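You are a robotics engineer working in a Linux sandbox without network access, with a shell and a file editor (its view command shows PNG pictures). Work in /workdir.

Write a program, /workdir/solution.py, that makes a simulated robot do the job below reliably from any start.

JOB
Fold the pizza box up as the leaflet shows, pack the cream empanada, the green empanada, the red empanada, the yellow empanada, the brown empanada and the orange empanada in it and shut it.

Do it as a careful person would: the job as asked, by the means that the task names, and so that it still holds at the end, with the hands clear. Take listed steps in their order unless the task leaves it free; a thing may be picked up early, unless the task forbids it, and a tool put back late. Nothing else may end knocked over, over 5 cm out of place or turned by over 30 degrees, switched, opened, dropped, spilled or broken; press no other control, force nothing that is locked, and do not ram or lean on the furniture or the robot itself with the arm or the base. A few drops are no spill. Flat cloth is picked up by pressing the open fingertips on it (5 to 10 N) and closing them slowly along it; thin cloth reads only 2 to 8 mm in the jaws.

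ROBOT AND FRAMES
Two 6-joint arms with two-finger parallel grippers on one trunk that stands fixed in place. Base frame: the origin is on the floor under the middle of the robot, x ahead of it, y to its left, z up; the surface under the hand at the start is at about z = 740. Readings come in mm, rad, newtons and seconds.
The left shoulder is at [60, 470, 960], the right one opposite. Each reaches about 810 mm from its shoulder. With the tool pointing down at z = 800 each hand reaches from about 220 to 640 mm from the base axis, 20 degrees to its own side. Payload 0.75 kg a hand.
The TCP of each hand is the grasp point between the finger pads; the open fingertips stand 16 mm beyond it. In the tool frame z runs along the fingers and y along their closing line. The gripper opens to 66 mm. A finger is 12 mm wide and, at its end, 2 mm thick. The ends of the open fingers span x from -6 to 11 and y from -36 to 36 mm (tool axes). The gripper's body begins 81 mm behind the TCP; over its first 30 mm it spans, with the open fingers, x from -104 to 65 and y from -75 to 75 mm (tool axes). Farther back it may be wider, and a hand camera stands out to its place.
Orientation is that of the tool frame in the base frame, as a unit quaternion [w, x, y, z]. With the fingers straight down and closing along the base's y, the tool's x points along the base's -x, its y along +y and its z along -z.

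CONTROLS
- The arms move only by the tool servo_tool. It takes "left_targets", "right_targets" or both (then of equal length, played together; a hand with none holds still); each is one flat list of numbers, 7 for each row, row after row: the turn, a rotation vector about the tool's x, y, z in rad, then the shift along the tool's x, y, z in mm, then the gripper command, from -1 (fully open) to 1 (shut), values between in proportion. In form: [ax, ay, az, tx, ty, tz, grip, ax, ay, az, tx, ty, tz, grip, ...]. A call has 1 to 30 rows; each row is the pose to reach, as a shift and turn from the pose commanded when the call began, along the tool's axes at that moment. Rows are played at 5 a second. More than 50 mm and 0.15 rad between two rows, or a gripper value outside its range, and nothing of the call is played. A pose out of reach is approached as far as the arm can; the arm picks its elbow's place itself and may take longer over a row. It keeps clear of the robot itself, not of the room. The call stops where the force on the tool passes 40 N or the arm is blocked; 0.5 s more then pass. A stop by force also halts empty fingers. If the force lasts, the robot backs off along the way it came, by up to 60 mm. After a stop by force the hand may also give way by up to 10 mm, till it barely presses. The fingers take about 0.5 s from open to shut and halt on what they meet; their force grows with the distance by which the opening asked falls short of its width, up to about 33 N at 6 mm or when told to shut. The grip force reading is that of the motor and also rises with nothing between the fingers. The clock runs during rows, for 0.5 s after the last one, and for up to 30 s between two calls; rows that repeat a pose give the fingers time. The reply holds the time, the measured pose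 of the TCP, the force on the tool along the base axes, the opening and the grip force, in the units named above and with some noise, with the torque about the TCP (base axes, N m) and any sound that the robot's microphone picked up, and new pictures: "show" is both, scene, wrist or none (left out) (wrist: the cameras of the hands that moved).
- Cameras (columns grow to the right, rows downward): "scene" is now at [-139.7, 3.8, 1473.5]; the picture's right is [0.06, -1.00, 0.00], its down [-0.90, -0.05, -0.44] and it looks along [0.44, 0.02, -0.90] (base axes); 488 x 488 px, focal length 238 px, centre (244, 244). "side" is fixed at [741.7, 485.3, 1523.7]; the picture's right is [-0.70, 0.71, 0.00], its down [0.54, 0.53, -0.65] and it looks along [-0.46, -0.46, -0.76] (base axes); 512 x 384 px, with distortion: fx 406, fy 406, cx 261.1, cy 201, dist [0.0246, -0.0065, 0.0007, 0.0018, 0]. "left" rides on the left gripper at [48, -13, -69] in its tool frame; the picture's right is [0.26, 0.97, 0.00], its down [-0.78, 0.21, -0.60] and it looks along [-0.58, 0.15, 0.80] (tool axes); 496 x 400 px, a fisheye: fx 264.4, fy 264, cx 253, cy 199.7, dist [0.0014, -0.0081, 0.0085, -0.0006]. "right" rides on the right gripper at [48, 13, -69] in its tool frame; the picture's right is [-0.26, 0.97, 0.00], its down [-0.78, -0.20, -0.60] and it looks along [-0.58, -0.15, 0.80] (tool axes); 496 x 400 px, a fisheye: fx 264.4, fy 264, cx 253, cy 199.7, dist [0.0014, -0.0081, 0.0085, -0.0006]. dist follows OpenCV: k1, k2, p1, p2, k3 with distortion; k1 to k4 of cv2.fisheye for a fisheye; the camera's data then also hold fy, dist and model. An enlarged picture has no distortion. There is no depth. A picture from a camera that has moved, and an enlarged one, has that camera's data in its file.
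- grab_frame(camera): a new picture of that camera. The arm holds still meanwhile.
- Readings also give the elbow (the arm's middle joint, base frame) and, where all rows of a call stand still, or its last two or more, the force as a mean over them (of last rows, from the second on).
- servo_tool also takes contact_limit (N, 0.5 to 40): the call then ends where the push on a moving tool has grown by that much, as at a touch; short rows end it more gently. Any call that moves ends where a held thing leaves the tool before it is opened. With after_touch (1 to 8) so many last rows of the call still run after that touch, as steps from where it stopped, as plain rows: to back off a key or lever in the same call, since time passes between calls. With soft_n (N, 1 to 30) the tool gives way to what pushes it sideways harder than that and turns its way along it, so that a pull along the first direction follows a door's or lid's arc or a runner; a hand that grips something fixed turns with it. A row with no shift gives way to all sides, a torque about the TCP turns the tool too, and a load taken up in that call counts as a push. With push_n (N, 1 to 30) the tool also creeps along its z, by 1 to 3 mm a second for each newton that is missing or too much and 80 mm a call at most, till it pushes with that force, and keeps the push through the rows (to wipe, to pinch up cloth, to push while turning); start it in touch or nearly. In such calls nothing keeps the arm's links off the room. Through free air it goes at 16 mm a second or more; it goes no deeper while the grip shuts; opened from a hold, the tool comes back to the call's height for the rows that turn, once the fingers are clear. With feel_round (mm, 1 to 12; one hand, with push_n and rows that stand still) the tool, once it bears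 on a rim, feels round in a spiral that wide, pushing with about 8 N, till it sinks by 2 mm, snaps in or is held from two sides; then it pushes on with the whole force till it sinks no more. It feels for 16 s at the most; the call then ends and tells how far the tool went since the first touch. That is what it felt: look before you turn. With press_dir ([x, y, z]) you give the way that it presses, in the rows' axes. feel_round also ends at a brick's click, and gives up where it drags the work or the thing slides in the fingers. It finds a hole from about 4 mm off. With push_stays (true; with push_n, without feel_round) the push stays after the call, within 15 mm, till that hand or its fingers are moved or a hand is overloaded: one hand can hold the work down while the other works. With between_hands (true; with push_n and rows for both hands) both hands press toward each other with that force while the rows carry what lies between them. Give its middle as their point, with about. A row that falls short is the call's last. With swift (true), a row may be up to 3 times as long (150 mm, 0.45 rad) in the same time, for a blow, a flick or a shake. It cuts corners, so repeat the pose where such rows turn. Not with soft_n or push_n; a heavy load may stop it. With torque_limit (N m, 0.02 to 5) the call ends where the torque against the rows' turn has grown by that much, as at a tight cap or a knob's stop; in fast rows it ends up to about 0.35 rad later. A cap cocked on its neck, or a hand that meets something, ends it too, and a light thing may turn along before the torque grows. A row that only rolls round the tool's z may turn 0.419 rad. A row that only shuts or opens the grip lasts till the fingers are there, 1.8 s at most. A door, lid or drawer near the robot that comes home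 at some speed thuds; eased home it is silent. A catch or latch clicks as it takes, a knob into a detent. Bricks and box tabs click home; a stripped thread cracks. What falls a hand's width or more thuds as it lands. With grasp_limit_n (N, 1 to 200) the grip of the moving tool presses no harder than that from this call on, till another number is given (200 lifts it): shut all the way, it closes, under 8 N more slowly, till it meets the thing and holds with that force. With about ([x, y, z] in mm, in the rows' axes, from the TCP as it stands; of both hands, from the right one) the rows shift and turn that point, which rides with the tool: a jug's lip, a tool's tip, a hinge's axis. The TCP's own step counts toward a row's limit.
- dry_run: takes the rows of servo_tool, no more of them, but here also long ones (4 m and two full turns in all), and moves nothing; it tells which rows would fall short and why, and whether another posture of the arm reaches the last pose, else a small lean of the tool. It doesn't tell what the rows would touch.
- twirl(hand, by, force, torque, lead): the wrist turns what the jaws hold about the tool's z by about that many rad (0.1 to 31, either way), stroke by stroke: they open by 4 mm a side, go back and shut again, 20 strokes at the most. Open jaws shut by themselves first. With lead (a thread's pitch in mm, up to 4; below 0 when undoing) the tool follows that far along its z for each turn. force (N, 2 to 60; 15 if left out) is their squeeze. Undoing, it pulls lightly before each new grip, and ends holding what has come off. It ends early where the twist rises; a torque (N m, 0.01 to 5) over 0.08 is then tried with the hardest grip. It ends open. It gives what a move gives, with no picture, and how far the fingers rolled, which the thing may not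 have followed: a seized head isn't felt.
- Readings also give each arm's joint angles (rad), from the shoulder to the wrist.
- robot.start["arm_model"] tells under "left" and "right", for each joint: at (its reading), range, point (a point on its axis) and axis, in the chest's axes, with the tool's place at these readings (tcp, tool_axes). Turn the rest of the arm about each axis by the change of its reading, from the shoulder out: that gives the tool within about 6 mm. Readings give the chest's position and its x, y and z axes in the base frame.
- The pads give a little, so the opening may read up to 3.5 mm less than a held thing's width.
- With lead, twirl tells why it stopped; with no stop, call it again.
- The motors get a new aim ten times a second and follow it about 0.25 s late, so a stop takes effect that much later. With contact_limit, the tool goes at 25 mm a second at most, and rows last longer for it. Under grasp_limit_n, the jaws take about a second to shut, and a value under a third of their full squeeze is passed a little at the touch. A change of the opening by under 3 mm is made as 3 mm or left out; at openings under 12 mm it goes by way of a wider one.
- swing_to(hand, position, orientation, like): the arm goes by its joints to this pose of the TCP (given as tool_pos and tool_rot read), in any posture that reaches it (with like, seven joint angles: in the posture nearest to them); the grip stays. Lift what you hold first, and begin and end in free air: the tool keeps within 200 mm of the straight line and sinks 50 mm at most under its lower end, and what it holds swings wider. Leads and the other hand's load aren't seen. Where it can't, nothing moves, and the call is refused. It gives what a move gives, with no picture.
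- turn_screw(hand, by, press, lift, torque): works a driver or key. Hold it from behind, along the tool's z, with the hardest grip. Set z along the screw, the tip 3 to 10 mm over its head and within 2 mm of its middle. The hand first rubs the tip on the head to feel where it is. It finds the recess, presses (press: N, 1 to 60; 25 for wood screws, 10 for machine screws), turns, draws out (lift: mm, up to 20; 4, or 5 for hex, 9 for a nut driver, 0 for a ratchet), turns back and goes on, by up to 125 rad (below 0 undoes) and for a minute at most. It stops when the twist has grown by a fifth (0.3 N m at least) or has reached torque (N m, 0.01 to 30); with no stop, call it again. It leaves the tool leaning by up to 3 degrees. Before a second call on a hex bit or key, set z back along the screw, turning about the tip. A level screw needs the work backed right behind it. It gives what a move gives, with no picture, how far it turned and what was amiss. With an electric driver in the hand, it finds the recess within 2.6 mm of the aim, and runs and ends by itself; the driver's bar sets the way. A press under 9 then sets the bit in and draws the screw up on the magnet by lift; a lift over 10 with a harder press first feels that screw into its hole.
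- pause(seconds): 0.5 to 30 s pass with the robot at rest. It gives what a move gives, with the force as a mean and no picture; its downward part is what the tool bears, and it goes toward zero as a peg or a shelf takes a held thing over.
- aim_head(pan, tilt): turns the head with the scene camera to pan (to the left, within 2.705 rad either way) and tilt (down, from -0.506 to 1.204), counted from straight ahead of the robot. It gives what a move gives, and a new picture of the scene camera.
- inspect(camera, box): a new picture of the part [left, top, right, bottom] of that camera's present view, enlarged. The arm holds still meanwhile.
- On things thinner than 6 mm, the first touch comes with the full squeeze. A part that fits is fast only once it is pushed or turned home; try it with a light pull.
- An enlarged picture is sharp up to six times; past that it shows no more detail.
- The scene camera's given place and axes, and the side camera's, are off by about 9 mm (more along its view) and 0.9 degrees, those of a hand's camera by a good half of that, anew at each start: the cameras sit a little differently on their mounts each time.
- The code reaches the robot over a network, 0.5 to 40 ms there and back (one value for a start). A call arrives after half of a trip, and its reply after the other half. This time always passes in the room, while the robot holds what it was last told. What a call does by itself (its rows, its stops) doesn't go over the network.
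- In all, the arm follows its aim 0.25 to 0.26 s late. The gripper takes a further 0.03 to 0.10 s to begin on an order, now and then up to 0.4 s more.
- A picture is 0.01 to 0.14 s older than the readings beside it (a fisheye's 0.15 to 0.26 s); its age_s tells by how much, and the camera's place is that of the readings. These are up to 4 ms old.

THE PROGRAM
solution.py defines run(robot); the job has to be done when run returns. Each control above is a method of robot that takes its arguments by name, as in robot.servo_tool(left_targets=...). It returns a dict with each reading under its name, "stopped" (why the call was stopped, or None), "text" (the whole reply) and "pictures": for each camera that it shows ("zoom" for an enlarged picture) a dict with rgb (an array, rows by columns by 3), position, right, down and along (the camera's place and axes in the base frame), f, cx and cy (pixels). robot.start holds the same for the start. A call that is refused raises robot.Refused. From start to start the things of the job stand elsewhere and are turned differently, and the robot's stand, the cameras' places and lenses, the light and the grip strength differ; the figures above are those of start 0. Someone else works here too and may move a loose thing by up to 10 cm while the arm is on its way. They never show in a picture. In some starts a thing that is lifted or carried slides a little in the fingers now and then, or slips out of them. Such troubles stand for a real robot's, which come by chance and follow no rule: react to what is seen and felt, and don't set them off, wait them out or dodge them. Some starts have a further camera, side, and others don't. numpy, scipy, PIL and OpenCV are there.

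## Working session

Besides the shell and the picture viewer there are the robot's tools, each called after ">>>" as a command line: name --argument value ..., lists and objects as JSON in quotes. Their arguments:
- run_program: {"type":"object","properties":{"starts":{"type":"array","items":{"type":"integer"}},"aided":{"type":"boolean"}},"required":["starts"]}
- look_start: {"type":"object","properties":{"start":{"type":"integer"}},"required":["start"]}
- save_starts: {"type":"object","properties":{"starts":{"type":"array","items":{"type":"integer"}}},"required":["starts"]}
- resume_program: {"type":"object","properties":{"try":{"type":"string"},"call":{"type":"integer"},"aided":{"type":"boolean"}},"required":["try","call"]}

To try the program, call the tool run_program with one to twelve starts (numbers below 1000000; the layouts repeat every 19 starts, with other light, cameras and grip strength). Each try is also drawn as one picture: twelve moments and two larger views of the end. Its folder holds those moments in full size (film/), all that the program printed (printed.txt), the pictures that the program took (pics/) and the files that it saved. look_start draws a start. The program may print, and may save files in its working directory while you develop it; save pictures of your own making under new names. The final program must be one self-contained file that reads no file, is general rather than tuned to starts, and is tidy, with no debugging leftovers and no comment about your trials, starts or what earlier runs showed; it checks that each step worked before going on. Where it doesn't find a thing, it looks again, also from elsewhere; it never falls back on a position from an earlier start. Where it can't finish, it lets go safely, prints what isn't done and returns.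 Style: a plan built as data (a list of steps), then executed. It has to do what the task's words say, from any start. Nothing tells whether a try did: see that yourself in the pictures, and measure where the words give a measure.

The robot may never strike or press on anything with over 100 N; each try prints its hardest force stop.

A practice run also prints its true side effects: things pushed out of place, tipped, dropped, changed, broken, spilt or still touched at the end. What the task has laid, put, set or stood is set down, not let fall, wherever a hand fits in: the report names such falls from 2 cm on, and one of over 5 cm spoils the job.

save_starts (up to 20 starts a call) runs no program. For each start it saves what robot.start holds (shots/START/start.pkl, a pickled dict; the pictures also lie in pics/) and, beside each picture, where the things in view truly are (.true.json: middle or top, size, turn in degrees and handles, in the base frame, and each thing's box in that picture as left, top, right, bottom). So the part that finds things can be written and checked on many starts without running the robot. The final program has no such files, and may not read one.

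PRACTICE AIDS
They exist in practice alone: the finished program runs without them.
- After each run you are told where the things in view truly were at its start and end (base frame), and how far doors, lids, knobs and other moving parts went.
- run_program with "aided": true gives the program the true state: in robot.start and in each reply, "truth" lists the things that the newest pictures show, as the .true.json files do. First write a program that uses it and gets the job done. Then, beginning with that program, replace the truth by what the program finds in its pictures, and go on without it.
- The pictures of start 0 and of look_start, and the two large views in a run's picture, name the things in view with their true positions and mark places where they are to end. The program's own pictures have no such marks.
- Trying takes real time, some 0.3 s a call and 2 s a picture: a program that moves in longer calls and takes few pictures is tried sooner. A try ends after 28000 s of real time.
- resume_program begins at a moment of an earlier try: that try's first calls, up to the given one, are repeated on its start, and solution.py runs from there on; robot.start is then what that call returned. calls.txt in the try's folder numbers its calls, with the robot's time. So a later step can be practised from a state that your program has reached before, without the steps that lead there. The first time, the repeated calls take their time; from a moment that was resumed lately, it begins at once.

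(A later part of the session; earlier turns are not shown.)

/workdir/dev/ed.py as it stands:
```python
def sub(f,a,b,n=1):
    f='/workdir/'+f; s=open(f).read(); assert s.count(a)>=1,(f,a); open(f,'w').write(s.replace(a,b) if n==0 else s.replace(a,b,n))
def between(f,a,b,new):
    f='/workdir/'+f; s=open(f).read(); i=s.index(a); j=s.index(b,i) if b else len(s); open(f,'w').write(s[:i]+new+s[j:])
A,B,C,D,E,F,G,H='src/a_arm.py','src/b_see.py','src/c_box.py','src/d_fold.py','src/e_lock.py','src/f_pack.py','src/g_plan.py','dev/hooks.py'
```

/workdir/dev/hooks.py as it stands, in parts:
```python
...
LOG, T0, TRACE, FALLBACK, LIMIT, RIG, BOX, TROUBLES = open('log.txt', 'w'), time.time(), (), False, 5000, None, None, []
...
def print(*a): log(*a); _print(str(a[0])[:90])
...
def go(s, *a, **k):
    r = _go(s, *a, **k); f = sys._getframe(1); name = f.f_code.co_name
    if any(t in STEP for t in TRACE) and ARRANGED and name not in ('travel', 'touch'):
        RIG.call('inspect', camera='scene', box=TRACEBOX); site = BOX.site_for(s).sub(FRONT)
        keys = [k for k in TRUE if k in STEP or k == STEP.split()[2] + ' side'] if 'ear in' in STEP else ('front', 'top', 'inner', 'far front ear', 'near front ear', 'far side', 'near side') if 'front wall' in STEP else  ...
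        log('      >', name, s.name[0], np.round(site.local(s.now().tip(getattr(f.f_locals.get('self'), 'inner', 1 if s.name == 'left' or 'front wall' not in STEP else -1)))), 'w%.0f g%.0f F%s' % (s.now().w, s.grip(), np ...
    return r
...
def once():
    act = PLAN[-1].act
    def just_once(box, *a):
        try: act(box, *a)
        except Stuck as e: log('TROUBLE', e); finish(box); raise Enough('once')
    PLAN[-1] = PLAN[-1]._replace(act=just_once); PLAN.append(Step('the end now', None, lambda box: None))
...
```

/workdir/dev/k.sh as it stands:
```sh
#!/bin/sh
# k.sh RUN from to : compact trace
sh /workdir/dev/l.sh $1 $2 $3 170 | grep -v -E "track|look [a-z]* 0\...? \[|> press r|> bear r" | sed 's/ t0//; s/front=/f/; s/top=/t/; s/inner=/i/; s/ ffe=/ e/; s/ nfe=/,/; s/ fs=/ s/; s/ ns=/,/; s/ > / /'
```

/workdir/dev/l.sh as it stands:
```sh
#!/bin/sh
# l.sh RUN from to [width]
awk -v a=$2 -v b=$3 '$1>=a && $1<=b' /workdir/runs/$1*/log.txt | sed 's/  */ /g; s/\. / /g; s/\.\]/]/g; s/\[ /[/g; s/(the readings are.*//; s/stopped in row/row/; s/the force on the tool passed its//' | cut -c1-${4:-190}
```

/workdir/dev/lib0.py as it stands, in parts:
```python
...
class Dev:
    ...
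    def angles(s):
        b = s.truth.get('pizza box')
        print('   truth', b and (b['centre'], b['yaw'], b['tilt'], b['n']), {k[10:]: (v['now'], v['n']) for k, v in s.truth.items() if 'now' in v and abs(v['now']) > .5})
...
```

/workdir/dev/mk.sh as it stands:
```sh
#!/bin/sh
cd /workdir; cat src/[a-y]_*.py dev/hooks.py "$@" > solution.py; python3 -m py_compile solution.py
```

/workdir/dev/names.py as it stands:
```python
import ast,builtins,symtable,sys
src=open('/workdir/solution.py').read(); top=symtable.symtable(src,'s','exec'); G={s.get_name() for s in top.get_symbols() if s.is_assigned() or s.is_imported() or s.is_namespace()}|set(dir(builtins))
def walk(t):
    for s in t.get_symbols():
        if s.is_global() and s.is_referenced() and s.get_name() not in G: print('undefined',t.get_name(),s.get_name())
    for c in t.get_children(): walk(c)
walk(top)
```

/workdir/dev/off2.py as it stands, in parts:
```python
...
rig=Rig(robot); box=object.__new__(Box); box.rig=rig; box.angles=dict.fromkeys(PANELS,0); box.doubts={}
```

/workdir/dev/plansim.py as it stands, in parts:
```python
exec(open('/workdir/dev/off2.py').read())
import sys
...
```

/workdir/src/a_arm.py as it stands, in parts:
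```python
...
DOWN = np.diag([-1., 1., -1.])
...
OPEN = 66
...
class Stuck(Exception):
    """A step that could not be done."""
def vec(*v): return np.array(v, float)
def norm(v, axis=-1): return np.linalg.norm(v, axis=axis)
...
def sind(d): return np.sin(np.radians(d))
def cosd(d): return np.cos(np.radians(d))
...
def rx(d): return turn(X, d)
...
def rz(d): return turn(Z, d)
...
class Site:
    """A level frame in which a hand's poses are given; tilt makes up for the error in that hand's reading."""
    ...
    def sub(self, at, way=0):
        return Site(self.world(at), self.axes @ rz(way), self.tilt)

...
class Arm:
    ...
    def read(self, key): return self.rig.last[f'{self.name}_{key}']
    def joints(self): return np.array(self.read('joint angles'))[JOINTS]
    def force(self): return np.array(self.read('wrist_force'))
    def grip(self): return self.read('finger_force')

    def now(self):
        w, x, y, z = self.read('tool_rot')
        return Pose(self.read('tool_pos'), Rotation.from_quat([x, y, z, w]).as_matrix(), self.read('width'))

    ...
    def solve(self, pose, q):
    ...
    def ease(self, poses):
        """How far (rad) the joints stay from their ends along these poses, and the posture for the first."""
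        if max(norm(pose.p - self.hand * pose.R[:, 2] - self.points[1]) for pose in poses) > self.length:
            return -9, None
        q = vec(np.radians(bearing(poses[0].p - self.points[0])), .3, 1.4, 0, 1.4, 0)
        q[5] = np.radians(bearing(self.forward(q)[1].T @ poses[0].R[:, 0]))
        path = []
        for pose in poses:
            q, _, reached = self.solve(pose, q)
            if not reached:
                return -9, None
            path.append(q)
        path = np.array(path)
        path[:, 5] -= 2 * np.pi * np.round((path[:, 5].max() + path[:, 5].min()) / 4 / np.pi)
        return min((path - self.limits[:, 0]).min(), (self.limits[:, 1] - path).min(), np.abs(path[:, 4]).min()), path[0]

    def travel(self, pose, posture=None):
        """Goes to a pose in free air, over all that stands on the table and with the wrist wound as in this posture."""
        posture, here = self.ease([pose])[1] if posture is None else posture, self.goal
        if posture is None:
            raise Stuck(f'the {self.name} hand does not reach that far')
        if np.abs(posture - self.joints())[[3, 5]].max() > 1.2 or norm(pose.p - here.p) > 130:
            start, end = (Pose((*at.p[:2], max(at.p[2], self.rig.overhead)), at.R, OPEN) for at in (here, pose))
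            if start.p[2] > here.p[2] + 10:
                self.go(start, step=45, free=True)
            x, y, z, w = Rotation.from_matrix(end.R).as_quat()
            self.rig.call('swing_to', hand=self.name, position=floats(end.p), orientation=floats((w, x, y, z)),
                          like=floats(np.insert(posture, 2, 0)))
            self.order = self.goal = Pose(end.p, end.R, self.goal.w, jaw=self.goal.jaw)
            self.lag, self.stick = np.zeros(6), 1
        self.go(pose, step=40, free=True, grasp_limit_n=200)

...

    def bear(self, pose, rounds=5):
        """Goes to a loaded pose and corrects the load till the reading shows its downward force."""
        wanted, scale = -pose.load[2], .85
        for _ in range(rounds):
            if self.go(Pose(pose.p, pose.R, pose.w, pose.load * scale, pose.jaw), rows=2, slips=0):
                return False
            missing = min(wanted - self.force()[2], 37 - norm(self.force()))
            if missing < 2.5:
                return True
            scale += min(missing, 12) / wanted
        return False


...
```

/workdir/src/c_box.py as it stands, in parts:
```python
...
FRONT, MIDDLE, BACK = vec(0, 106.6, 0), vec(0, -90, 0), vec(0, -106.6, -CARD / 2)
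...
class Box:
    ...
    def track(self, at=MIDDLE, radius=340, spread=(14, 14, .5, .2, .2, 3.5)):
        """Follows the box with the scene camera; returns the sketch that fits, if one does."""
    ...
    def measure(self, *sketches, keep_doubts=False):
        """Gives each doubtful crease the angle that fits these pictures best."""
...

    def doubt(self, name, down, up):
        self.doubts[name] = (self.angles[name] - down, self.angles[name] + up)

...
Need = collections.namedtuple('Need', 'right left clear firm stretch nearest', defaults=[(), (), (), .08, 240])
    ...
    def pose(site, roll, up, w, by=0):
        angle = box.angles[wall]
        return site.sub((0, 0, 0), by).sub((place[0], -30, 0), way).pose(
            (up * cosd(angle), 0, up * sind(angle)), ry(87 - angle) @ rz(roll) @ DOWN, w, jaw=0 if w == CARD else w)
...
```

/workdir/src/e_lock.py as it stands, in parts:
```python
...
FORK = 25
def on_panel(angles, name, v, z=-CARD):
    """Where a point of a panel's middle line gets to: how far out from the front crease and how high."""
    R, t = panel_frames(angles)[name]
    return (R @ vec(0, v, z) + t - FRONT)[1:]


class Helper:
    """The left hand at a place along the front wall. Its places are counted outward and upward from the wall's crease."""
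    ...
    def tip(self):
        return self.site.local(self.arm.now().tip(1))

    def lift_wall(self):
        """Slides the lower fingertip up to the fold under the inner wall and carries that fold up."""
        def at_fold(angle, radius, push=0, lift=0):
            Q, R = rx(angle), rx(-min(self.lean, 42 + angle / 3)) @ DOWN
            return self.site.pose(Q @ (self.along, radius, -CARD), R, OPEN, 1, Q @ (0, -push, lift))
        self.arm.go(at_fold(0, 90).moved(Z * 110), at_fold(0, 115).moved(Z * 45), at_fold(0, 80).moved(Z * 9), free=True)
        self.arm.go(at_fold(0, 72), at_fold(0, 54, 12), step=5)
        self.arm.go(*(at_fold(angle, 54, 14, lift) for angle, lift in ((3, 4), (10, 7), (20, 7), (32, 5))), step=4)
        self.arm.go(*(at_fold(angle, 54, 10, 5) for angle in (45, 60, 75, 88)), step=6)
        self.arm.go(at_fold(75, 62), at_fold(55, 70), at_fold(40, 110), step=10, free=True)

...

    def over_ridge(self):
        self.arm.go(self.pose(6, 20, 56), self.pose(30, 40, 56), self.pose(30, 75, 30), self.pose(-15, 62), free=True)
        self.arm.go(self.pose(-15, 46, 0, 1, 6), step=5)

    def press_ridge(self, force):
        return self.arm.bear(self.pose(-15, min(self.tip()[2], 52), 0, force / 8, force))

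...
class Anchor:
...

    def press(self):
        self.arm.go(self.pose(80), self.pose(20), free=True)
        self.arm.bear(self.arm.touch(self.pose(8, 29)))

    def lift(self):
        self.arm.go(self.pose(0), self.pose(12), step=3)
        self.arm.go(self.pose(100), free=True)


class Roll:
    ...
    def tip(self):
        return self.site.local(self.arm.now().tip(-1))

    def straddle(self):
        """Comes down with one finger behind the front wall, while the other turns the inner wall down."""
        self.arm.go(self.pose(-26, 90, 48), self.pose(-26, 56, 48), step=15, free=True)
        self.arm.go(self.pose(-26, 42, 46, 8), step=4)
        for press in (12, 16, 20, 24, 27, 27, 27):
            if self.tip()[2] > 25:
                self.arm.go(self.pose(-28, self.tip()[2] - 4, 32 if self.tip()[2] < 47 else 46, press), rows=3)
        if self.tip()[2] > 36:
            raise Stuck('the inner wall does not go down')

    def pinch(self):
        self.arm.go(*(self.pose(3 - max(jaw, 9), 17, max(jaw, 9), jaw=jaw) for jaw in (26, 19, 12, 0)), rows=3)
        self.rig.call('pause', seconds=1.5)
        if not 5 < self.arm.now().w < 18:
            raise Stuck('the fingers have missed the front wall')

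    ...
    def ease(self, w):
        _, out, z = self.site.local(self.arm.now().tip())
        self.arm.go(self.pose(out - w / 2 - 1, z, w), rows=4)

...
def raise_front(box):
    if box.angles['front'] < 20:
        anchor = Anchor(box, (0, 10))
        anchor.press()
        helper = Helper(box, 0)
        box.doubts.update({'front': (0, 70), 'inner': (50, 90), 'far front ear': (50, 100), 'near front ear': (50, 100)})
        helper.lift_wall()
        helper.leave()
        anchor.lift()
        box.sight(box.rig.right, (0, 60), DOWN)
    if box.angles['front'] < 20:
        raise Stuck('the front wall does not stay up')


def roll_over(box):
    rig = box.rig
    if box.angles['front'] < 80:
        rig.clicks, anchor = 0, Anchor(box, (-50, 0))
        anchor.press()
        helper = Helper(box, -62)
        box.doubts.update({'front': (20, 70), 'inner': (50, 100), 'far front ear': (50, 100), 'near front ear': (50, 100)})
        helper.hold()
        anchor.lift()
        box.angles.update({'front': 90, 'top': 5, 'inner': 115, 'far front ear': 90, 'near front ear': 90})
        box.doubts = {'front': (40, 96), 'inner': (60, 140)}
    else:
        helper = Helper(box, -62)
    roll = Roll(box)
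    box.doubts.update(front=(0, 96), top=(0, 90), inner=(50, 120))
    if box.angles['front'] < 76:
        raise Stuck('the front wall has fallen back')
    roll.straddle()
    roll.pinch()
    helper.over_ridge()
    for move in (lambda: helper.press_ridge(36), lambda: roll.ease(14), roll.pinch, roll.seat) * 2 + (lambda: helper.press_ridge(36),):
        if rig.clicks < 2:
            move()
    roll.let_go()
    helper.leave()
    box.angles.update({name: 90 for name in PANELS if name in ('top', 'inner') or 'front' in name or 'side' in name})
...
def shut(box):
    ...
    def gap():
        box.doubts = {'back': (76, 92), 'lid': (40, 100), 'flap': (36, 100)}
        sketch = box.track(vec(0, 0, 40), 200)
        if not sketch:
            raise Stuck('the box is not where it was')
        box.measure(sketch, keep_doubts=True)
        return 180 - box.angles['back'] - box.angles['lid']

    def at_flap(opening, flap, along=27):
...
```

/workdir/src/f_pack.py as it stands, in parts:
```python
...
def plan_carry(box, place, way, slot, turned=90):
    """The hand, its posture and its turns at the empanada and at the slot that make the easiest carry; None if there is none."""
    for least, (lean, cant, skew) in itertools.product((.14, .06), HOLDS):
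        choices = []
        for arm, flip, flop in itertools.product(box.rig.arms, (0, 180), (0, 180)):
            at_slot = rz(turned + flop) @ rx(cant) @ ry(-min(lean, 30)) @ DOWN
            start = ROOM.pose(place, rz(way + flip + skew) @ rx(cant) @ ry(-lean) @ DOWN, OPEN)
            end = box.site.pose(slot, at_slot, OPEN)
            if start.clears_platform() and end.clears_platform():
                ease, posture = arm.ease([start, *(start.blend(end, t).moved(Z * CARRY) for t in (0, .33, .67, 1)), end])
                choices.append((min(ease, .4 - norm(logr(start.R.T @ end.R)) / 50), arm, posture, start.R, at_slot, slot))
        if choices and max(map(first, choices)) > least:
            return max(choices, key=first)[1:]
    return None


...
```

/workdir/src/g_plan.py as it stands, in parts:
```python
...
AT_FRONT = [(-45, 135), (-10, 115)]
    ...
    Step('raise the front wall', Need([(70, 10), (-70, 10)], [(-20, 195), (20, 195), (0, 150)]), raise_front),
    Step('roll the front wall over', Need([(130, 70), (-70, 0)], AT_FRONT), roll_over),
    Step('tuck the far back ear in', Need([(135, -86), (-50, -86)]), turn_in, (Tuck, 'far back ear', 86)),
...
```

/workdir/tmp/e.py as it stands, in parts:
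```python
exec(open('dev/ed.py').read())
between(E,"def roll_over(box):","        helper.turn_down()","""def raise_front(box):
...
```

>>> resume_program --try "123_start24" --call 574 --aided true

```text
start 24: the program ran to its end; ended at 999 s after 167 calls; force stops 1, the hardest at 40 N; side effects: pz box front is still touched; pz box inner is still touched; picture: runs/124_start24/film.png
truly, at the start (base frame, mm): pizza box middle [477.0, -319.0, 741.0], turned 142.0 degrees; empanada middle [405.0, 211.0, 754.0], turned -143.0 degrees; pizza box inside top [476.0, -320.0, 743.0], turned 142.0 degrees; empanada middle [487.0, 265.0, 754.0], turned -153.0 degrees; empanada middle [447.0, 145.0, 754.0], turned -150.0 degrees; empanada middle [530.0, 199.0, 754.0], turned -140.0 degrees; empanada middle [490.0, 80.0, 754.0], turned -142.0 degrees; empanada middle [572.0, 134.0, 754.0], turned -151.0 degrees; baking sheet middle [488.0, 174.0, 744.0], turned -147.0 degrees; pizza box right side middle [378.0, -241.0, 741.0], turned to 0.0 degrees (shut 90.0, open 0.0); pizza box right front ear middle [459.0, -137.0, 741.0], turned to 0.0 degrees (shut 90.0, open 0.0); pizza box right back ear middle [298.0, -344.0, 741.0], turned to 0.0 degrees (shut 90.0, open 0.0); pizza box front wall middle [557.0, -215.0, 741.0], turned to -0.0 degrees (shut 90.0, open 0.0); pizza box wall top middle [574.0, -194.0, 741.0], turned to 0.0 degrees (shut 90.0, open 0.0); pizza box inner wall middle [591.0, -172.0, 741.0], turned to 0.0 degrees (shut 90.0, open 0.0); pizza box back wall middle [397.0, -422.0, 741.0], turned to -0.0 degrees (shut 90.0, open 0.0)
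truly, at the end (base frame, mm): pizza box middle [323.0, -230.0, 758.0], turned -178.0 degrees; empanada middle [405.0, 211.0, 754.0], turned -143.0 degrees; pizza box inside top [322.0, -232.0, 760.0], turned -178.0 degrees; empanada middle [487.0, 265.0, 754.0], turned -153.0 degrees; empanada middle [447.0, 145.0, 754.0], turned -150.0 degrees; empanada middle [530.0, 199.0, 754.0], turned -140.0 degrees; empanada middle [490.0, 80.0, 754.0], turned -142.0 degrees; empanada middle [572.0, 134.0, 754.0], turned -151.0 degrees; pizza box right front ear middle [226.0, -150.0, 759.0], turned to 135.0 degrees (shut 90.0, open 0.0); pizza box wall top middle [305.0, -134.0, 806.0], turned to 5.1 degrees (shut 90.0, open 0.0); pizza box front wall middle [313.0, -128.0, 780.0], turned to 100.7 degrees (shut 90.0, open 0.0); pizza box inner wall middle [305.0, -158.0, 810.0], turned to 71.2 degrees (shut 90.0, open 0.0); pizza box left side middle [421.0, -228.0, 813.0], turned to 69.9 degrees (shut 90.0, open 0.0); pizza box right side middle [211.0, -233.0, 747.0], turned to 69.9 degrees (shut 90.0, open 0.0); pizza box left back ear middle [398.0, -341.0, 814.0], turned to 69.8 degrees (shut 90.0, open 0.0); pizza box left front ear middle [398.0, -146.0, 813.0], turned to 135.0 degrees (shut 90.0, open 0.0)
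truly, parts that move: pizza box right side turns from 90 (shut) to 0 (open) degrees: 0 at the start, 0 to 82.7 on the way, 69.9 at the end; pizza box right front ear turns from 90 (shut) to 0 (open) degrees: 0 at the start, 0 to 147 on the way, 135 at the end; pizza box right back ear turns from 90 (shut) to 0 (open) degrees: 0 at the start, 0 to 73.9 on the way, 73.5 at the end; pizza box front wall turns from 90 (shut) to 0 (open) degrees: -0 at the start, -0.2 to 101.3 on the way, 100.7 at the end; pizza box wall top turns from 90 (shut) to 0 (open) degrees: 0 at the start, 0 to 15.1 on the way, 5.1 at the end; pizza box inner wall turns from 90 (shut) to 0 (open) degrees: 0 at the start, 0 to 123 on the way, 71.2 at the end; pizza box back wall turns from 90 (shut) to 0 (open) degrees: -0 at the start, -0.1 to 0.3 on the way, 0 at the end; pizza box left front ear turns from 90 (shut) to 0 (open) degrees: 69.3 at the start, 68.9 to 135 on the way, 135 at the end
enough at roll the front wall over
2 troubles
```

```bash
cd /workdir; sh dev/k.sh 124 0 900 | cut -c1-150 | head -70
```

```text
574 STEP raise the front wall sim 809 real 134 [353 -528 18] s83,83 t3 i69 e69,75 fbe=70 nbe=74
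598 arranged [306.4 -280.5 1.7] strain 0.0 crowd 0.0
620 lift_wall l [-0 74 17] w66 g0 F[-3 3 2] [313 -278 1] t3 i69 e69,75 s84,83 
621 ! row 7 (right hand):  limit at 40 N 
622 lift_wall l [-2 52 2] w66 g0 F[0 1 5] [313 -280 1] i69 e69,75 s84,83 STOP
624 lift_wall l [-10 34 34] w66 g0 F[2 0 -7] [313 -283 3] f40 t2 i69 e73,76 s78,81 
626 lift_wall l [-10 3 55] w66 g0 F[-3 6 2] [316 -306 2] f30 t5 i90 e69,76 s77,79 
628 lift_wall l [-1 81 80] w66 g0 F[2 -5 -3] [316 -308 2] f22 t3 i70 e69,76 s77,79 
630 leave l [-20 193 204] w66 g0 F[3 -3 -1] [316 -308 2] f22 t3 i70 e69,76 s77,79 
632 lift r [12 -90 28] w6 g0 F[2 1 -3] [316 -308 2] f22 t3 i70 e69,76 s77,79 
634 lift r [7 -91 115] w6 g0 F[-0 0 -2] [316 -308 2] f22 t3 i70 e69,76 s77,79 
638 measure front 19/22 inner 77/70 ffe 66/69 nfe 74/76
638 TROUBLE the front wall does not stay up
638 STEP raise the front wall 1 sim 886 real 255 [316 -308 2] s77,79 f22 t3 i70 e69,76 fbe=70 nbe=74
643 arranged [312.4 -309.1 3.1] strain 2.0 crowd 0.0
670 lift_wall l [-1 74 17] w66 g0 F[-3 5 1] [319 -307 2] f22 t3 i70 e69,76 s77,79 
672 lift_wall l [-15 37 8] w66 g0 F[-3 8 2] [319 -307 2] f25 t3 i70 e69,76 s77,79 
674 lift_wall l [-24 35 23] w66 g0 F[3 -5 -4] [319 -307 2] f35 t3 i70 e69,76 s76,79 
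676 lift_wall l [-17 8 32] w66 g0 F[-5 11 3] [319 -307 2] f81 t3 i70 e87,87 s75,78 
678 lift_wall l [-0 86 65] w66 g0 F[2 -5 -3] [319 -307 2] f38 t3 i69 e69,76 s75,78 
679 ! left hand out of reach, approached as far as the arm can: row 2 (row 2: joint 6 at its end (1 is at the shoulder); short by 20.0 mm and 0.017 ra
680 leave l [-3 98 76] w66 g0 F[3 -4 -3] [319 -307 2] f38 t3 i69 e69,76 s75,78 STOP
682 lift r [-2 -98 12] w7 g0 F[0 1 -3] [318 -307 2] f38 t3 i69 e69,76 s75,78 
684 lift r [-1 -99 99] w7 g0 F[-1 1 -2] [318 -307 2] f38 t3 i69 e69,76 s75,78 
688 measure front 33/38 inner 82/69 ffe 65/69 nfe 73/76
688 STEP roll the front wall over sim 939 real 337 [318 -307 2] s75,78 f38 t3 i69 e69,76 fbe=70 nbe=74
699 arranged [321.5 -223.2 2.5] strain 0.0 crowd 0.0
726 stand_wall l [-62 72 22] w66 g0 F[-1 4 3] [325 -226 1] f38 t3 i70 e70',76 s75,78 
727 ! left hand out of reach, approached as far as the arm can: row 17 (row 17: joint 6 at its end (1 is at the shoulder); short by 7.0 mm and 0.0 rad
728 stand_wall l [-66 2 40] w66 g0 F[-2 9 2] [325 -226 1] f87 t3 i69 e91,89 s75',78 STOP
730 hold l [-65 -9 47] w39 g3 F[0 11 4] [325 -226 1] f100 t2 i68 e91',147 s71,75 
732 hold l [-68 -6 25] w40 g3 F[-1 8 12] [325 -227 1] f101 t5 i70 e91',134 s69,69 
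734 lift r [-48 -105 15] w5 g0 F[1 1 -2] [323 -230 2 t17] f101 t5 i71 e91',135 s70,70 
736 lift r [-46 -103 104] w5 g0 F[1 -1 -2] [323 -230 2 t17] f101 t5 i71 e135,135 s70,70 
740 look right 0.42 WEAK [3.7 0.3 -0.4] [-0.3 -0.9 -0.2]
740 TROUBLE the box is not where it was
741 END sim 998 real 443 [323 -230 2 t17] s70,70 f101 t5 i71 e135,135 fbe=70 nbe=74'
741 ENOUGH once
```

```bash
cd /workdir && ls runs/124_start24 | head -30; tail -5 runs/124_start24/calls.txt | cut -c1-300; ls runs/124_start24/pics | tail -30 | tr '\n' ' '; tail -12 runs/124_start24/pics.txt | tr '\n' ' '; cat dev/m.py dev/off2.py
```

```text
calls.txt
film
film.png
log.txt
pics
pics.txt
printed.txt
recs.pkl
solution.py
state_574.pkl
state_598.pkl
state_638.pkl
state_643.pkl
state_688.pkl
state_699.pkl
737 996.0 s servo_tool
738 996.0 s inspect
739 998.2 s pause
740 998.2 s grab_frame
741 999.1 s inspect
773_zoom.json 773_zoom.png 775_zoom.json 775_zoom.png 777_zoom.json 777_zoom.png 779_zoom.json 779_zoom.png 783_zoom.json 783_zoom.png 785_left.json 785_left.png 787_zoom.json 787_zoom.png 789_zoom.json 789_zoom.png 791_zoom.json 791_zoom.png 793_zoom.json 793_zoom.png 795_zoom.json 795_zoom.png 797_zoom.json 797_zoom.png 799_zoom.json 799_zoom.png 801_right.json 801_right.png 802_zoom.json 802_zoom.png 718_zoom 722_zoom 724_left 726_zoom 728_zoom 730_zoom 732_zoom 734_zoom 736_zoom 738_zoom 740_right 741_zoom #!/usr/bin/env python3
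"""m.py RUN [cols] name name ... -> tmp/m.png montage"""
import sys,glob,os,numpy as np
from PIL import Image,ImageDraw
a=sys.argv[1:]
run=sorted(glob.glob(f'/workdir/runs/{a[0]}*'))[-1] if a[0]!='last' else sorted(glob.glob('/workdir/runs/*'))[-1]
cols=int(a[1]); S=int(a[2]); fs=[]
allp=sorted(glob.glob(f'{run}/pics/*.png'),key=lambda f:int(os.path.basename(f).split('_')[0]))
mine=dict(zip([f for f in allp if not os.path.basename(f).startswith('000')],open(run+'/pics.txt').read().split())) if os.path.exists(run+'/pics.txt') else {}
for n in a[3:]:
    if mine and n.replace('-','').isdigit(): lo,hi=int(n.split('-')[0]),int(n.split('-')[-1]); fs+=[f for f in mine if lo<=int(mine[f].split('_')[0])<=hi]; continue
    if ':' in n:
        k,lo,hi=n.split(':'); fs+=[f for f in allp if k in os.path.basename(f)][int(lo) if lo else None:int(hi) if hi else None]; continue
    fs+=sorted(glob.glob(f'{run}/pics/{n}*.png')) or sorted(glob.glob(f'{run}/{n}'))
rows=(len(fs)+cols-1)//cols
M=Image.new('RGB',(cols*S,rows*S))
for i,f in enumerate(fs):
    im=Image.open(f).convert('RGB'); k=S/max(im.size); im=im.resize((int(im.width*k),int(im.height*k)),Image.LANCZOS)
    ImageDraw.Draw(im).text((3,3),mine.get(f,os.path.basename(f)[:-4]),fill=(255,0,255))
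    M.paste(im,((i%cols)*S,(i//cols)*S))
M.save('/workdir/tmp/m.png'); print(run,len(fs))
import glob,pickle,types
exec(''.join(open(f).read() for f in sorted(glob.glob('/workdir/src/[a-y]_*.py'))))
np.set_printoptions(precision=1, suppress=True, linewidth=220)
def log(*a): print(*a)
robot=types.SimpleNamespace(start=pickle.load(open('/workdir/shots/0/start.pkl','rb')))
rig=Rig(robot); box=object.__new__(Box); box.rig=rig; box.angles=dict.fromkeys(PANELS,0); box.doubts={}
```

```bash
cd /workdir && python3 dev/m.py 124 3 400 726-736; cat runs/124_start24/pics/785_left.json | head -c 1200
```

```text
/workdir/runs/124_start24 6
{"position": [158.0, -8.0, 941.9], "right": [-0.2986, 0.6187, -0.7267], "down": [0.7519, 0.6214, 0.2201], "along": [0.5878, -0.4807, -0.6507], "f": 264.4, "cx": 253.0, "cy": 199.7, "fy": 264.0, "dist": [0.0014, -0.0081, 0.0085, -0.0006], "model": "fisheye", "age_s": 0.235}
```

View /workdir/tmp/m.png

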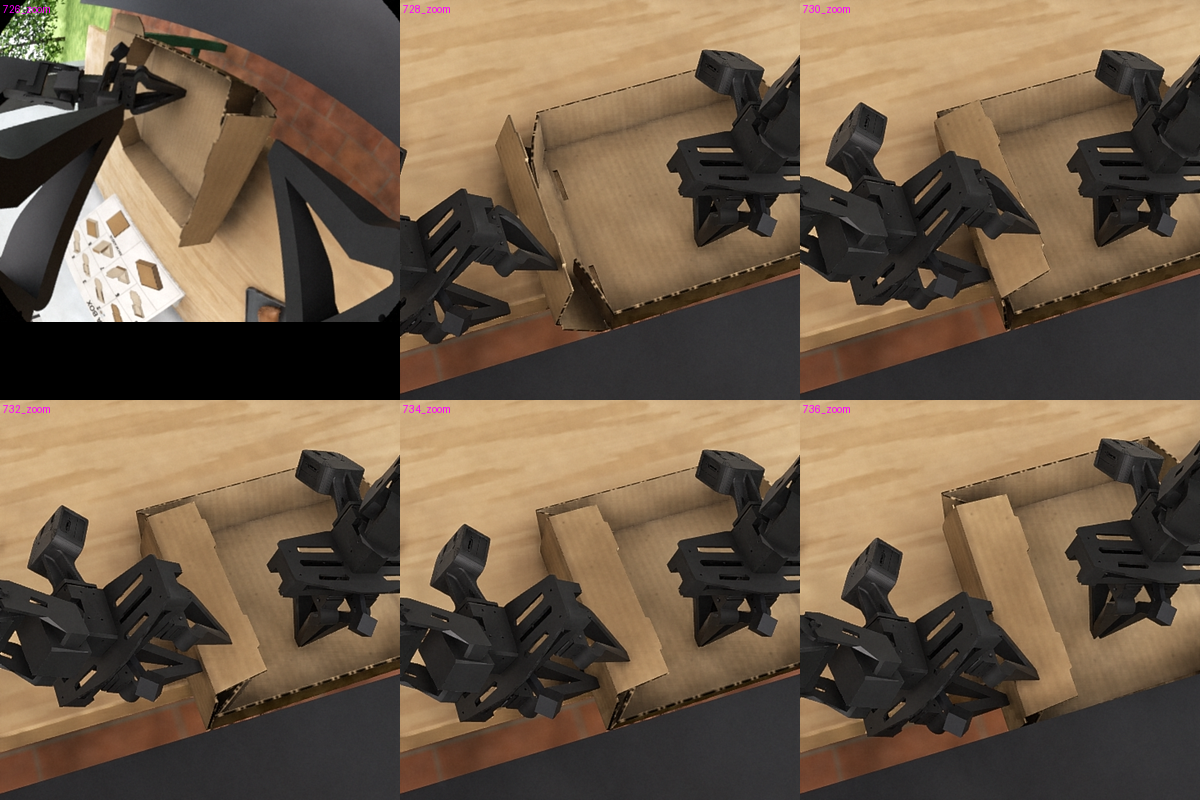

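```bash
cd /workdir && cat > dev/w1.py <<'EOF'
exec(open('/workdir/dev/off2.py').read())
np.set_printoptions(precision=2)
L = rig.left
print(np.array(L.points)[3:], np.array(L.axes)[3:])
for (x, y, yaw) in ((338,-140,-10),(338,-140,10),(338,-226,0),(350,-300,10),(350,-300,-10)):
    site = Site(vec(x,y,743), rz(yaw)).sub(FRONT)
    print('box', x, y, yaw)
    poses = [site.pose(at, rx(-46) @ DOWN, w, 1) for at,w in (((-110,54,140),0),((-60,85,70),66),((-60,72,14),66),((-60,0,40),66),((-60,-15,62),0),((-80,190,200),66))]
    e, q = L.ease(poses)
    out=[]
    for p in poses:
        q,_,ok = L.solve(p,q); out.append(q[3:])
    print('%.2f'%e, *out)
EOF
python3 dev/w1.py
```

```text
[[ 284.7  353.  1222.5]
 [ 371.7  307.6 1203.5]
 [ 369.8  308.6 1098.7]] [[-0.87  0.45  0.19]
 [ 0.46  0.89  0.  ]
 [ 0.02 -0.01  1.  ]]
box 338 -140 -10
0.56 [ 1.21  0.62 -0.24] [ 1.26  0.67 -0.39] [ 1.43  0.62 -0.58] [ 1.25  0.58 -0.25] [ 1.27  0.58 -0.28] [ 0.94  0.97 -0.14]
box 338 -140 10
-0.62 [-1.67 -0.14  3.11] [-1.17 -0.26  2.49] [-0.78 -0.33  2.1 ] [-1.45 -0.2   2.83] [-1.35 -0.2   2.72] [-2.35 -0.4   3.67]
box 338 -226 0
0.35 [1.05 0.35 0.25] [ 1.26  0.4  -0.07] [ 1.51  0.37 -0.32] [0.96 0.4  0.32] [1.02 0.39 0.26] [0.9  0.59 0.27]
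box 350 -300 10
0.14 [-2.92 -0.32 -1.85] [-2.54 -0.25 -2.3 ] [-2.35 -0.2  -2.49] [-2.87 -0.48 -1.93] [-2.84 -0.44 -1.96] [-2.73 -0.37 -2.1 ]
box 350 -300 -10
0.03 [0.86 0.64 0.31] [0.9  0.68 0.21] [0.97 0.63 0.13] [0.66 0.8  0.58] [0.7  0.77 0.52] [0.84 0.85 0.22]
```

```bash
cd /workdir && cat > /tmp/p.py <<'EOF'
exec(open('dev/ed.py').read())
between(A,"        path = np.array(path)\n","    def travel(","""        choices = []
        for wrist in (np.array(path), path * vec(1, 1, 1, 1, -1, 1) + vec(0, 0, 0, np.pi, 0, np.pi)):
            wrist -= 2 * np.pi * np.round((wrist.max(0) + wrist.min(0)) / 4 / np.pi)
            choices.append((min((wrist - self.limits[:, 0]).min(), (self.limits[:, 1] - wrist).min(), np.abs(wrist[:, 4]).min()), wrist[0]))
        return max(choices, key=lambda choice: choice[0] - abs(choice[1][3]) / 50)

""")
sub(A,"def bear(self, pose, rounds=5):","def bear(self, pose, most=33, rounds=5):")
sub(A,"37 - norm(self.force())","most - norm(self.force())")
sub(E,"0, force / 8, force))","0, force / 8, force), 37)")
sub(C,"    def doubt(self, name, down, up):","""    def glance(self, at, radius):
        \"\"\"Measures the doubtful creases with the scene camera alone, while the hands stay at their work.\"\"\"
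        sketch = self.track(at, radius)
        if not sketch:
            raise Stuck('the box is not where it was')
        self.measure(sketch, keep_doubts=True)
        return self.angles

    def doubt(self, name, down, up):""")
sub(E,"""        sketch = box.track(vec(0, 0, 40), 200)
        if not sketch:
            raise Stuck('the box is not where it was')
        box.measure(sketch, keep_doubts=True)
        return 180 - box.angles['back'] - box.angles['lid']
""","""        angles = box.glance(vec(0, 0, 40), 200)
        return 180 - angles['back'] - angles['lid']
""")
between(E,"        self.arm.go(at_fold(0, 72), at_fold(0, 54, 12), step=5)","    def over_ridge","""        if (self.arm.go(at_fold(0, 72), at_fold(0, 54, 12), step=5)
                or self.arm.go(*(at_fold(angle, 54, 14, lift) for angle, lift in ((3, 4), (10, 7), (20, 7), (32, 5))), step=4)):
            raise Stuck('the hands press too hard at the front wall')
        self.arm.go(*(at_fold(angle, radius, push, 4) for angle, radius, push in ((45, 54, 10), (60, 53, 7), (78, 51, 5))), step=6)
        self.arm.go(at_fold(65, 62), at_fold(50, 70), at_fold(40, 110), step=10, free=True)

    def stand_wall(self, out, z, push):
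        self.arm.go(self.pose(85, 70, OPEN), self.pose(72, 12, OPEN), free=True)
        self.arm.go(self.pose(42, 14, OPEN), self.pose(25, z - 6, OPEN, push / 2), self.pose(out, z, OPEN, push), step=5)

    def steer(self, *to):
        \"\"\"Shifts the hand till the wall stands just short of upright; any farther, and it wedges in between the sides.\"\"\"
        for _ in range(5):
            self.arm.go(self.pose(*to), step=3, rows=2, jaw_step=5)
            off = self.box.glance(vec(0, 50, 20), 180)['front'] - 86
            if abs(off) < 3:
                break
            self.site = self.site.sub((0, np.clip(.8 * off, -7, 9), 0))

    def hold(self):
        \"\"\"The upper fingertip bears on the inner wall, which keeps the front wall up and the floor down.\"\"\"
        w, gap = FORK / cosd(self.lean), FORK * sind(self.lean) / cosd(self.lean)
        self.stand_wall(7, 40, 5)
        self.steer(4, 40, OPEN, 5)
        self.arm.go(self.pose(4, 66 - gap, w, 5), jaw_step=5)
        for z, push, press in ((56, 4, 6), (48, 3, 10), (44, 2, 14), (42, 2, 18)):
            if self.box.angles['inner'] < 100:
                self.steer(3, z - gap, w, push, press)

""")
between(E,"    def straddle(self):","    def pinch(self):","""    def straddle(self, angles):
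        \"\"\"Comes down with one finger behind the front wall, while the other turns the inner wall down.\"\"\"
        out, z = on_panel(angles, 'inner', 191)
        self.arm.go(self.pose(out, 90, 46), self.pose(out, z + 10, 46), step=15, free=True)
        self.arm.go(self.pose(out, z, 46, 8), step=4)
        for press in (11, 14, 17, 20, 24, 27, 27):
            z = min(self.tip()[2], 58) - 4
            if z > 26:
                out = -np.sqrt(31 ** 2 - (54 - z) ** 2)
                self.arm.go(self.pose(out, z, 6 - out + max(z - 40, 0), press, press / 8), rows=3)
        if self.tip()[2] > 39:
            raise Stuck('the inner wall does not go down')

""")
sub(E,"for jaw in (26, 19, 12, 0)","for jaw in (22, 17, 12, 0)")
sub(E,"roll.straddle()","roll.straddle(box.angles)")
sub(E,"    def press(self):","    def press(self, force=28):")
sub(E,"self.pose(8, 29)","self.pose(8, force)")
between(E,"        anchor.press()\n        helper = Helper(box, -62)","    else:\n        helper = Helper(box, -62)","""        anchor.press(22)
        helper = Helper(box, -55)
        box.angles.update({'front': 86, 'top': 4, 'far front ear': 90, 'near front ear': 90})
        box.doubts = {'front': (20, 104), 'inner': (55, 135)}
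        helper.hold()
        anchor.lift()
""")
sub(E,"Helper(box, -62)","Helper(box, -55)")
sub(E,"box.angles['front'] < 20","box.angles['front'] < 17",0)
sub(G,"Need([(130, 70), (-70, 0)], AT_FRONT), roll_over","Need([(130, 70), (-70, 0)], AT_FRONT, firm=[(-72, 105), (-72, 0)]), roll_over")
sub(H,"'w%.0f g%.0f F%s' % (s.now().w, s.grip(), np.round(s.force()))","'w%.0f g%.0f F%s' % (s.now().w, s.grip(), np.round(s.force())) + ' q%.1f' % s.joints()[4] * int(s.joints()[4] < .3)")
EOF
python3 /tmp/p.py && cat > dev/x1.py <<'EOF'
RESUME=('124_start24',688); FALLBACK=False; TRACE=('front wall',)
def setup(robot): between('roll the','roll the'); once()
EOF
sh dev/mk.sh dev/x1.py; python3 dev/names.py
```

```text
(no output)
```

>>> resume_program --try "124_start24" --call 688 --aided true

```text
start 24: the program ran to its end; ended at 1098 s after 160 calls; force stops 3, the hardest at 42 N; side effects: none; picture: runs/125_start24/film.png
truly, at the start (base frame, mm): pizza box middle [477.0, -319.0, 741.0], turned 142.0 degrees; empanada middle [405.0, 211.0, 754.0], turned -143.0 degrees; pizza box inside top [476.0, -320.0, 743.0], turned 142.0 degrees; empanada middle [487.0, 265.0, 754.0], turned -153.0 degrees; empanada middle [447.0, 145.0, 754.0], turned -150.0 degrees; empanada middle [530.0, 199.0, 754.0], turned -140.0 degrees; empanada middle [490.0, 80.0, 754.0], turned -142.0 degrees; empanada middle [572.0, 134.0, 754.0], turned -151.0 degrees; baking sheet middle [488.0, 174.0, 744.0], turned -147.0 degrees; pizza box right side middle [378.0, -241.0, 741.0], turned to 0.0 degrees (shut 90.0, open 0.0); pizza box right front ear middle [459.0, -137.0, 741.0], turned to 0.0 degrees (shut 90.0, open 0.0); pizza box right back ear middle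 [298.0, -344.0, 741.0], turned to 0.0 degrees (shut 90.0, open 0.0); pizza box front wall middle [557.0, -215.0, 741.0], turned to -0.0 degrees (shut 90.0, open 0.0); pizza box wall top middle [574.0, -194.0, 741.0], turned to 0.0 degrees (shut 90.0, open 0.0); pizza box inner wall middle [591.0, -172.0, 741.0], turned to 0.0 degrees (shut 90.0, open 0.0); pizza box back wall middle [397.0, -422.0, 741.0], turned to -0.0 degrees (shut 90.0, open 0.0)
truly, at the end (base frame, mm): pizza box middle [350.0, -211.0, 742.0], turned 177.0 degrees; empanada middle [405.0, 211.0, 754.0], turned -143.0 degrees; pizza box inside top [350.0, -213.0, 743.0], turned 177.0 degrees; empanada middle [487.0, 265.0, 754.0], turned -153.0 degrees; empanada middle [447.0, 145.0, 754.0], turned -150.0 degrees; empanada middle [530.0, 199.0, 754.0], turned -140.0 degrees; empanada middle [490.0, 80.0, 754.0], turned -142.0 degrees; empanada middle [572.0, 134.0, 754.0], turned -151.0 degrees; pizza box right side middle [246.0, -206.0, 766.0], turned to 85.6 degrees (shut 90.0, open 0.0); pizza box inner wall middle [355.0, -98.0, 791.0], turned to 73.8 degrees (shut 90.0, open 0.0); pizza box right back ear middle [267.0, -318.0, 767.0], turned to 73.4 degrees (shut 90.0, open 0.0); pizza box right front ear middle [280.0, -101.0, 768.0], turned to 83.8 degrees (shut 90.0, open 0.0); pizza box wall top middle [356.0, -75.0, 783.0], turned to 41.8 degrees (shut 90.0, open 0.0); pizza box front wall middle [355.0, -89.0, 760.0], turned to 51.4 degrees (shut 90.0, open 0.0); pizza box left side middle [452.0, -215.0, 766.0], turned to 87.1 degrees (shut 90.0, open 0.0); pizza box back wall middle [344.0, -341.0, 741.0], turned to -0.0 degrees (shut 90.0, open 0.0)
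truly, parts that move: pizza box right side turns from 90 (shut) to 0 (open) degrees: 0 at the start, 0 to 88.7 on the way, 85.6 at the end; pizza box right front ear turns from 90 (shut) to 0 (open) degrees: 0 at the start, 0 to 96.4 on the way, 83.8 at the end; pizza box right back ear turns from 90 (shut) to 0 (open) degrees: 0 at the start, 0 to 73.7 on the way, 73.4 at the end; pizza box front wall turns from 90 (shut) to 0 (open) degrees: -0 at the start, -0 to 91.2 on the way, 51.4 at the end; pizza box wall top turns from 90 (shut) to 0 (open) degrees: 0 at the start, 0 to 77.4 on the way, 41.8 at the end; pizza box inner wall turns from 90 (shut) to 0 (open) degrees: 0 at the start, 0 to 127.5 on the way, 73.8 at the end; pizza box back wall turns from 90 (shut) to 0 (open) degrees: -0 at the start, -0.1 to 0.3 on the way, -0 at the end; pizza box left front ear turns from 90 (shut) to 0 (open) degrees: 69.1 at the start, 69.1 to 93.4 on the way, 85 at the end
enough at roll the front wall over
1 troubles
```

```bash
cd /workdir; sh dev/k.sh 125 0 900 | cut -c1-150 | head -70
```

```text
688 STEP roll the front wall over sim 939 real 163 [318 -307 2] s75,78 f38 t3 i69 e69,76 fbe=70 nbe=74
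711 arranged [336.9 -217.8 -1.8] strain 0.0 crowd 0.0
735 stand_wall l [-55 69 23] w66 g0 F[-1 2 1] [345 -216 -2] f36 t3 i70 e71,76 s79',78 
737 stand_wall l [-56 4 39] w66 g0 F[-1 8 1] [345 -216 -2] f84 t3 i70 e88,88 s79',78 
739 steer l [-56 2 39] w66 g0 F[-2 8 1] [345 -216 -2] f88 t3 i69 e90,89 s79',78 
740 measure front 86/88 inner 70/69
742 hold l [-59 1 37] w36 g1 F[3 -2 -1] [345 -217 -2] f90 t2 i68 e92,90 s79',78 
744 steer l [-58 1 32] w37 g4 F[-2 8 10] [345 -217 -2] f91 t2 i75 e93,94 s79',78 
745 measure front 91/91 inner 74/75
746 ! row 2 (left hand): the held thing left the tool; the commanded pose is now the measured one
748 go l [-58 4 32] w36 g1 F[3 -2 -3] [345 -217 -2] f84 t5 i84 e88,88 s79',78 
749 steer l [-58 4 32] w36 g1 F[3 -2 -3] [345 -217 -2] f84 t5 i84 e88,88 s79',78 
750 measure front 84/84 inner 81/84
752 steer l [-57 3 28] w36 g0 F[-1 3 6] [345 -217 -2] f84 t6 i91 e88,88 s79',78 
753 measure front 83/84 inner 87/91
755 steer l [-57 2 27] w37 g3 F[-5 9 8] [345 -217 -2] f87 t5 i91 e92,92 s79',79 
756 measure front 86/87 inner 86/91
758 steer l [-57 0 25] w37 g3 F[-2 5 10] [345 -217 -2] f90 t5 i92 e91,96 s79',80 
759 measure front 90/90 inner 89/92
761 steer l [-57 5 24] w37 g3 F[2 -5 4] [345 -217 -2] f86 t6 i96 e89,90 s79',80 
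762 measure front 86/86 inner 91/96
764 steer l [-57 5 22] w38 g5 F[0 1 11] [345 -217 -2] f86 t6 i100 e89,90 s79',81 
765 measure front 86/86 inner 95/100
767 lift r [-36 -90 31] w6 g0 F[1 2 -2] [345 -216 -2] f87 t7 i108 e89,89 s83,83 
769 lift r [-36 -96 118] w6 g0 F[-0 1 -3] [345 -216 -2] f87 t7 i110 e89,89 s83,83 
773 measure front 86/88 inner 108/115
775 straddle r [62 -26 55] w48 g0 F[-0 0 1] [344 -215 -2] f89 t9 i120 e90,90 s84,84 
777 straddle r [59 -29 36] w48 g0 F[0 0 1] [344 -215 -2] f89 t9 i120 e90,90 s85,85 
778 ! row 3 (left hand): the held thing left the tool; the commanded pose is now the measured one
780 go r [60 -20 31] w28 g1 F[4 3 1] [345 -210 -2] f90 t11 i124 e90,90 s85,85 
781 straddle r [60 -20 31] w28 g1 F[4 3 1] [345 -210 -2] f90 t11 i124 e90,90 s85,85 
783 straddle r [61 -13 31] w23 g8 F[-4 -6 8] [347 -208 -2] f90 t15 i127 e90,90 s86,86 
785 straddle r [62 -12 29] w22 g7 F[-5 -6 11] [348 -208 -2] f90 t17 i128 e90,90 s86,86 
787 pinch r [66 -7 26] w17 g16 F[-4 -3 1] [353 -208 -2] f90 t31 i127 e90,90 s87,87 
790 over_ridge l [-48 -22 96] w0 g18 F[-1 4 2] [353 -211 -1 t2] f90 t48 i124 e90,90 s88,88 
792 over_ridge l [-53 -15 48] w0 g18 F[-1 5 9] [353 -211 -2] f91 t51 i123 e90,90 s88,88 
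794 bear l [-54 -14 47] w0 g18 F[4 -6 16] [352 -211 -2 t2] f91 t57 i122 e90,90 s88,88 
796 bear l [-54 -14 47] w0 g19 F[5 -6 26] [352 -210 -2 t2] f91 t58 i121 e90,90 s88,88 
797 ! row 2 (left hand):  limit at 42 N 
798 bear l [-55 -16 51] w0 g0 F[0 -2 1] [351 -209 -3 t1] f90 t60 i120 e90,90 s88,88 STOP
800 ease r [68 -3 37] w16 g2 F[0 -1 1] [353 -205 -2 t2] f89 t45 i116 e90,90 s88,88 
801 ! row 7 (right hand): the held thing left the tool; the commanded pose is now the measured one
803 go r [69 -2 31] w10 g23 F[-4 -4 5] [354 -210 -2] f90 t48 i124 e90,90 s88,88 
804 pinch r [69 -2 31] w10 g23 F[-4 -4 5] [354 -210 -2] f90 t48 i124 e90,90 s88,88 
807 seat r [68 0 39] w8 g23 F[-4 -4 1] [355 -208 -2 t2] f90 t59 i120 e90,90 s88,88 
809 bear l [-60 -10 48] w0 g0 F[4 -7 11] [351 -205 -3 t3] f90 t59 i120 e90,90 s88,88 
811 bear l [-60 -10 47] w0 g0 F[4 -5 25] [351 -204 -3 t3] f90 t59 i120 e90,90 s88,88 
813 bear l [-60 -10 47] w0 g0 F[3 -3 31] [351 -204 -3 t3] f90 t60 i120 e90,90 s88,88 
815 bear l [-60 -10 47] w0 g0 F[1 2 35] [351 -204 -3 t3] f90 t60 i120 e90,90 s88,88 
816 ! row 4 (left hand):  limit at 40 N 
817 ease r [68 -1 41] w19 g1 F[3 2 3] [348 -203 -3] f90 t68 i83 e90,90 s88,88 STOP
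818 ! row 8 (right hand): the held thing left the tool; the commanded pose is now the measured one
820 go r [66 -1 27] w8 g23 F[-4 -1 -0] [343 -206 -5] f90 t59 i120 e90,90 s88,88 
821 pinch r [66 -1 27] w8 g23 F[-4 -1 -0] [343 -205 -5] f90 t59 i120 e90,90 s88,88 
824 seat r [66 1 35] w8 g23 F[-4 -4 -0] [347 -205 -4 t3] f90 t60 i119 e90,90 s88,88 
826 bear l [-47 -19 70] w0 g0 F[0 -1 -3] [348 -205 -4 t3] f90 t60 i119 e90,90 s88,88 
828 bear l [-47 -18 69] w0 g0 F[-0 2 1] [348 -205 -4 t3] f90 t60 i119 e90,90 s88,88 
830 bear l [-50 -14 48] w0 g0 F[-2 5 6] [348 -206 -4 t3] f90 t60 i119 e90,90 s88,88 
832 bear l [-49 -16 47] w0 g0 F[-2 8 18] [349 -208 -3 t2] f90 t60 i119 e90,90 s88,88 
834 bear l [-48 -19 46] w0 g0 F[-4 15 28] [350 -211 -3 t1] f90 t62 i118 e90,90 s88,88 
836 ease r [70 -9 40] w16 g1 F[-4 -5 1] [350 -211 -3] f90 t75 i76 e90,90 s89,89 
838 ease r [69 -20 45] w34 g0 F[5 3 -3] [350 -211 -3] f90 t76 i75 e90,90 s89,89 
840 let_go r [66 -69 135] w66 g0 F[4 4 -0] [350 -211 -3] f90 t77 i75 e90,90 s89,89 
842 leave l [-53 85 250] w0 g0 F[2 -4 -2] [350 -211 -3] f51 t42 i74 e85,84 s87,86 
847 measure front 45/51
847 TROUBLE the front wall has not locked
848 END sim 1096 real 478 [350 -211 -3] s87,86 f51 t42 i74 e85',84 fbe=70' nbe=73
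848 ENOUGH once
```

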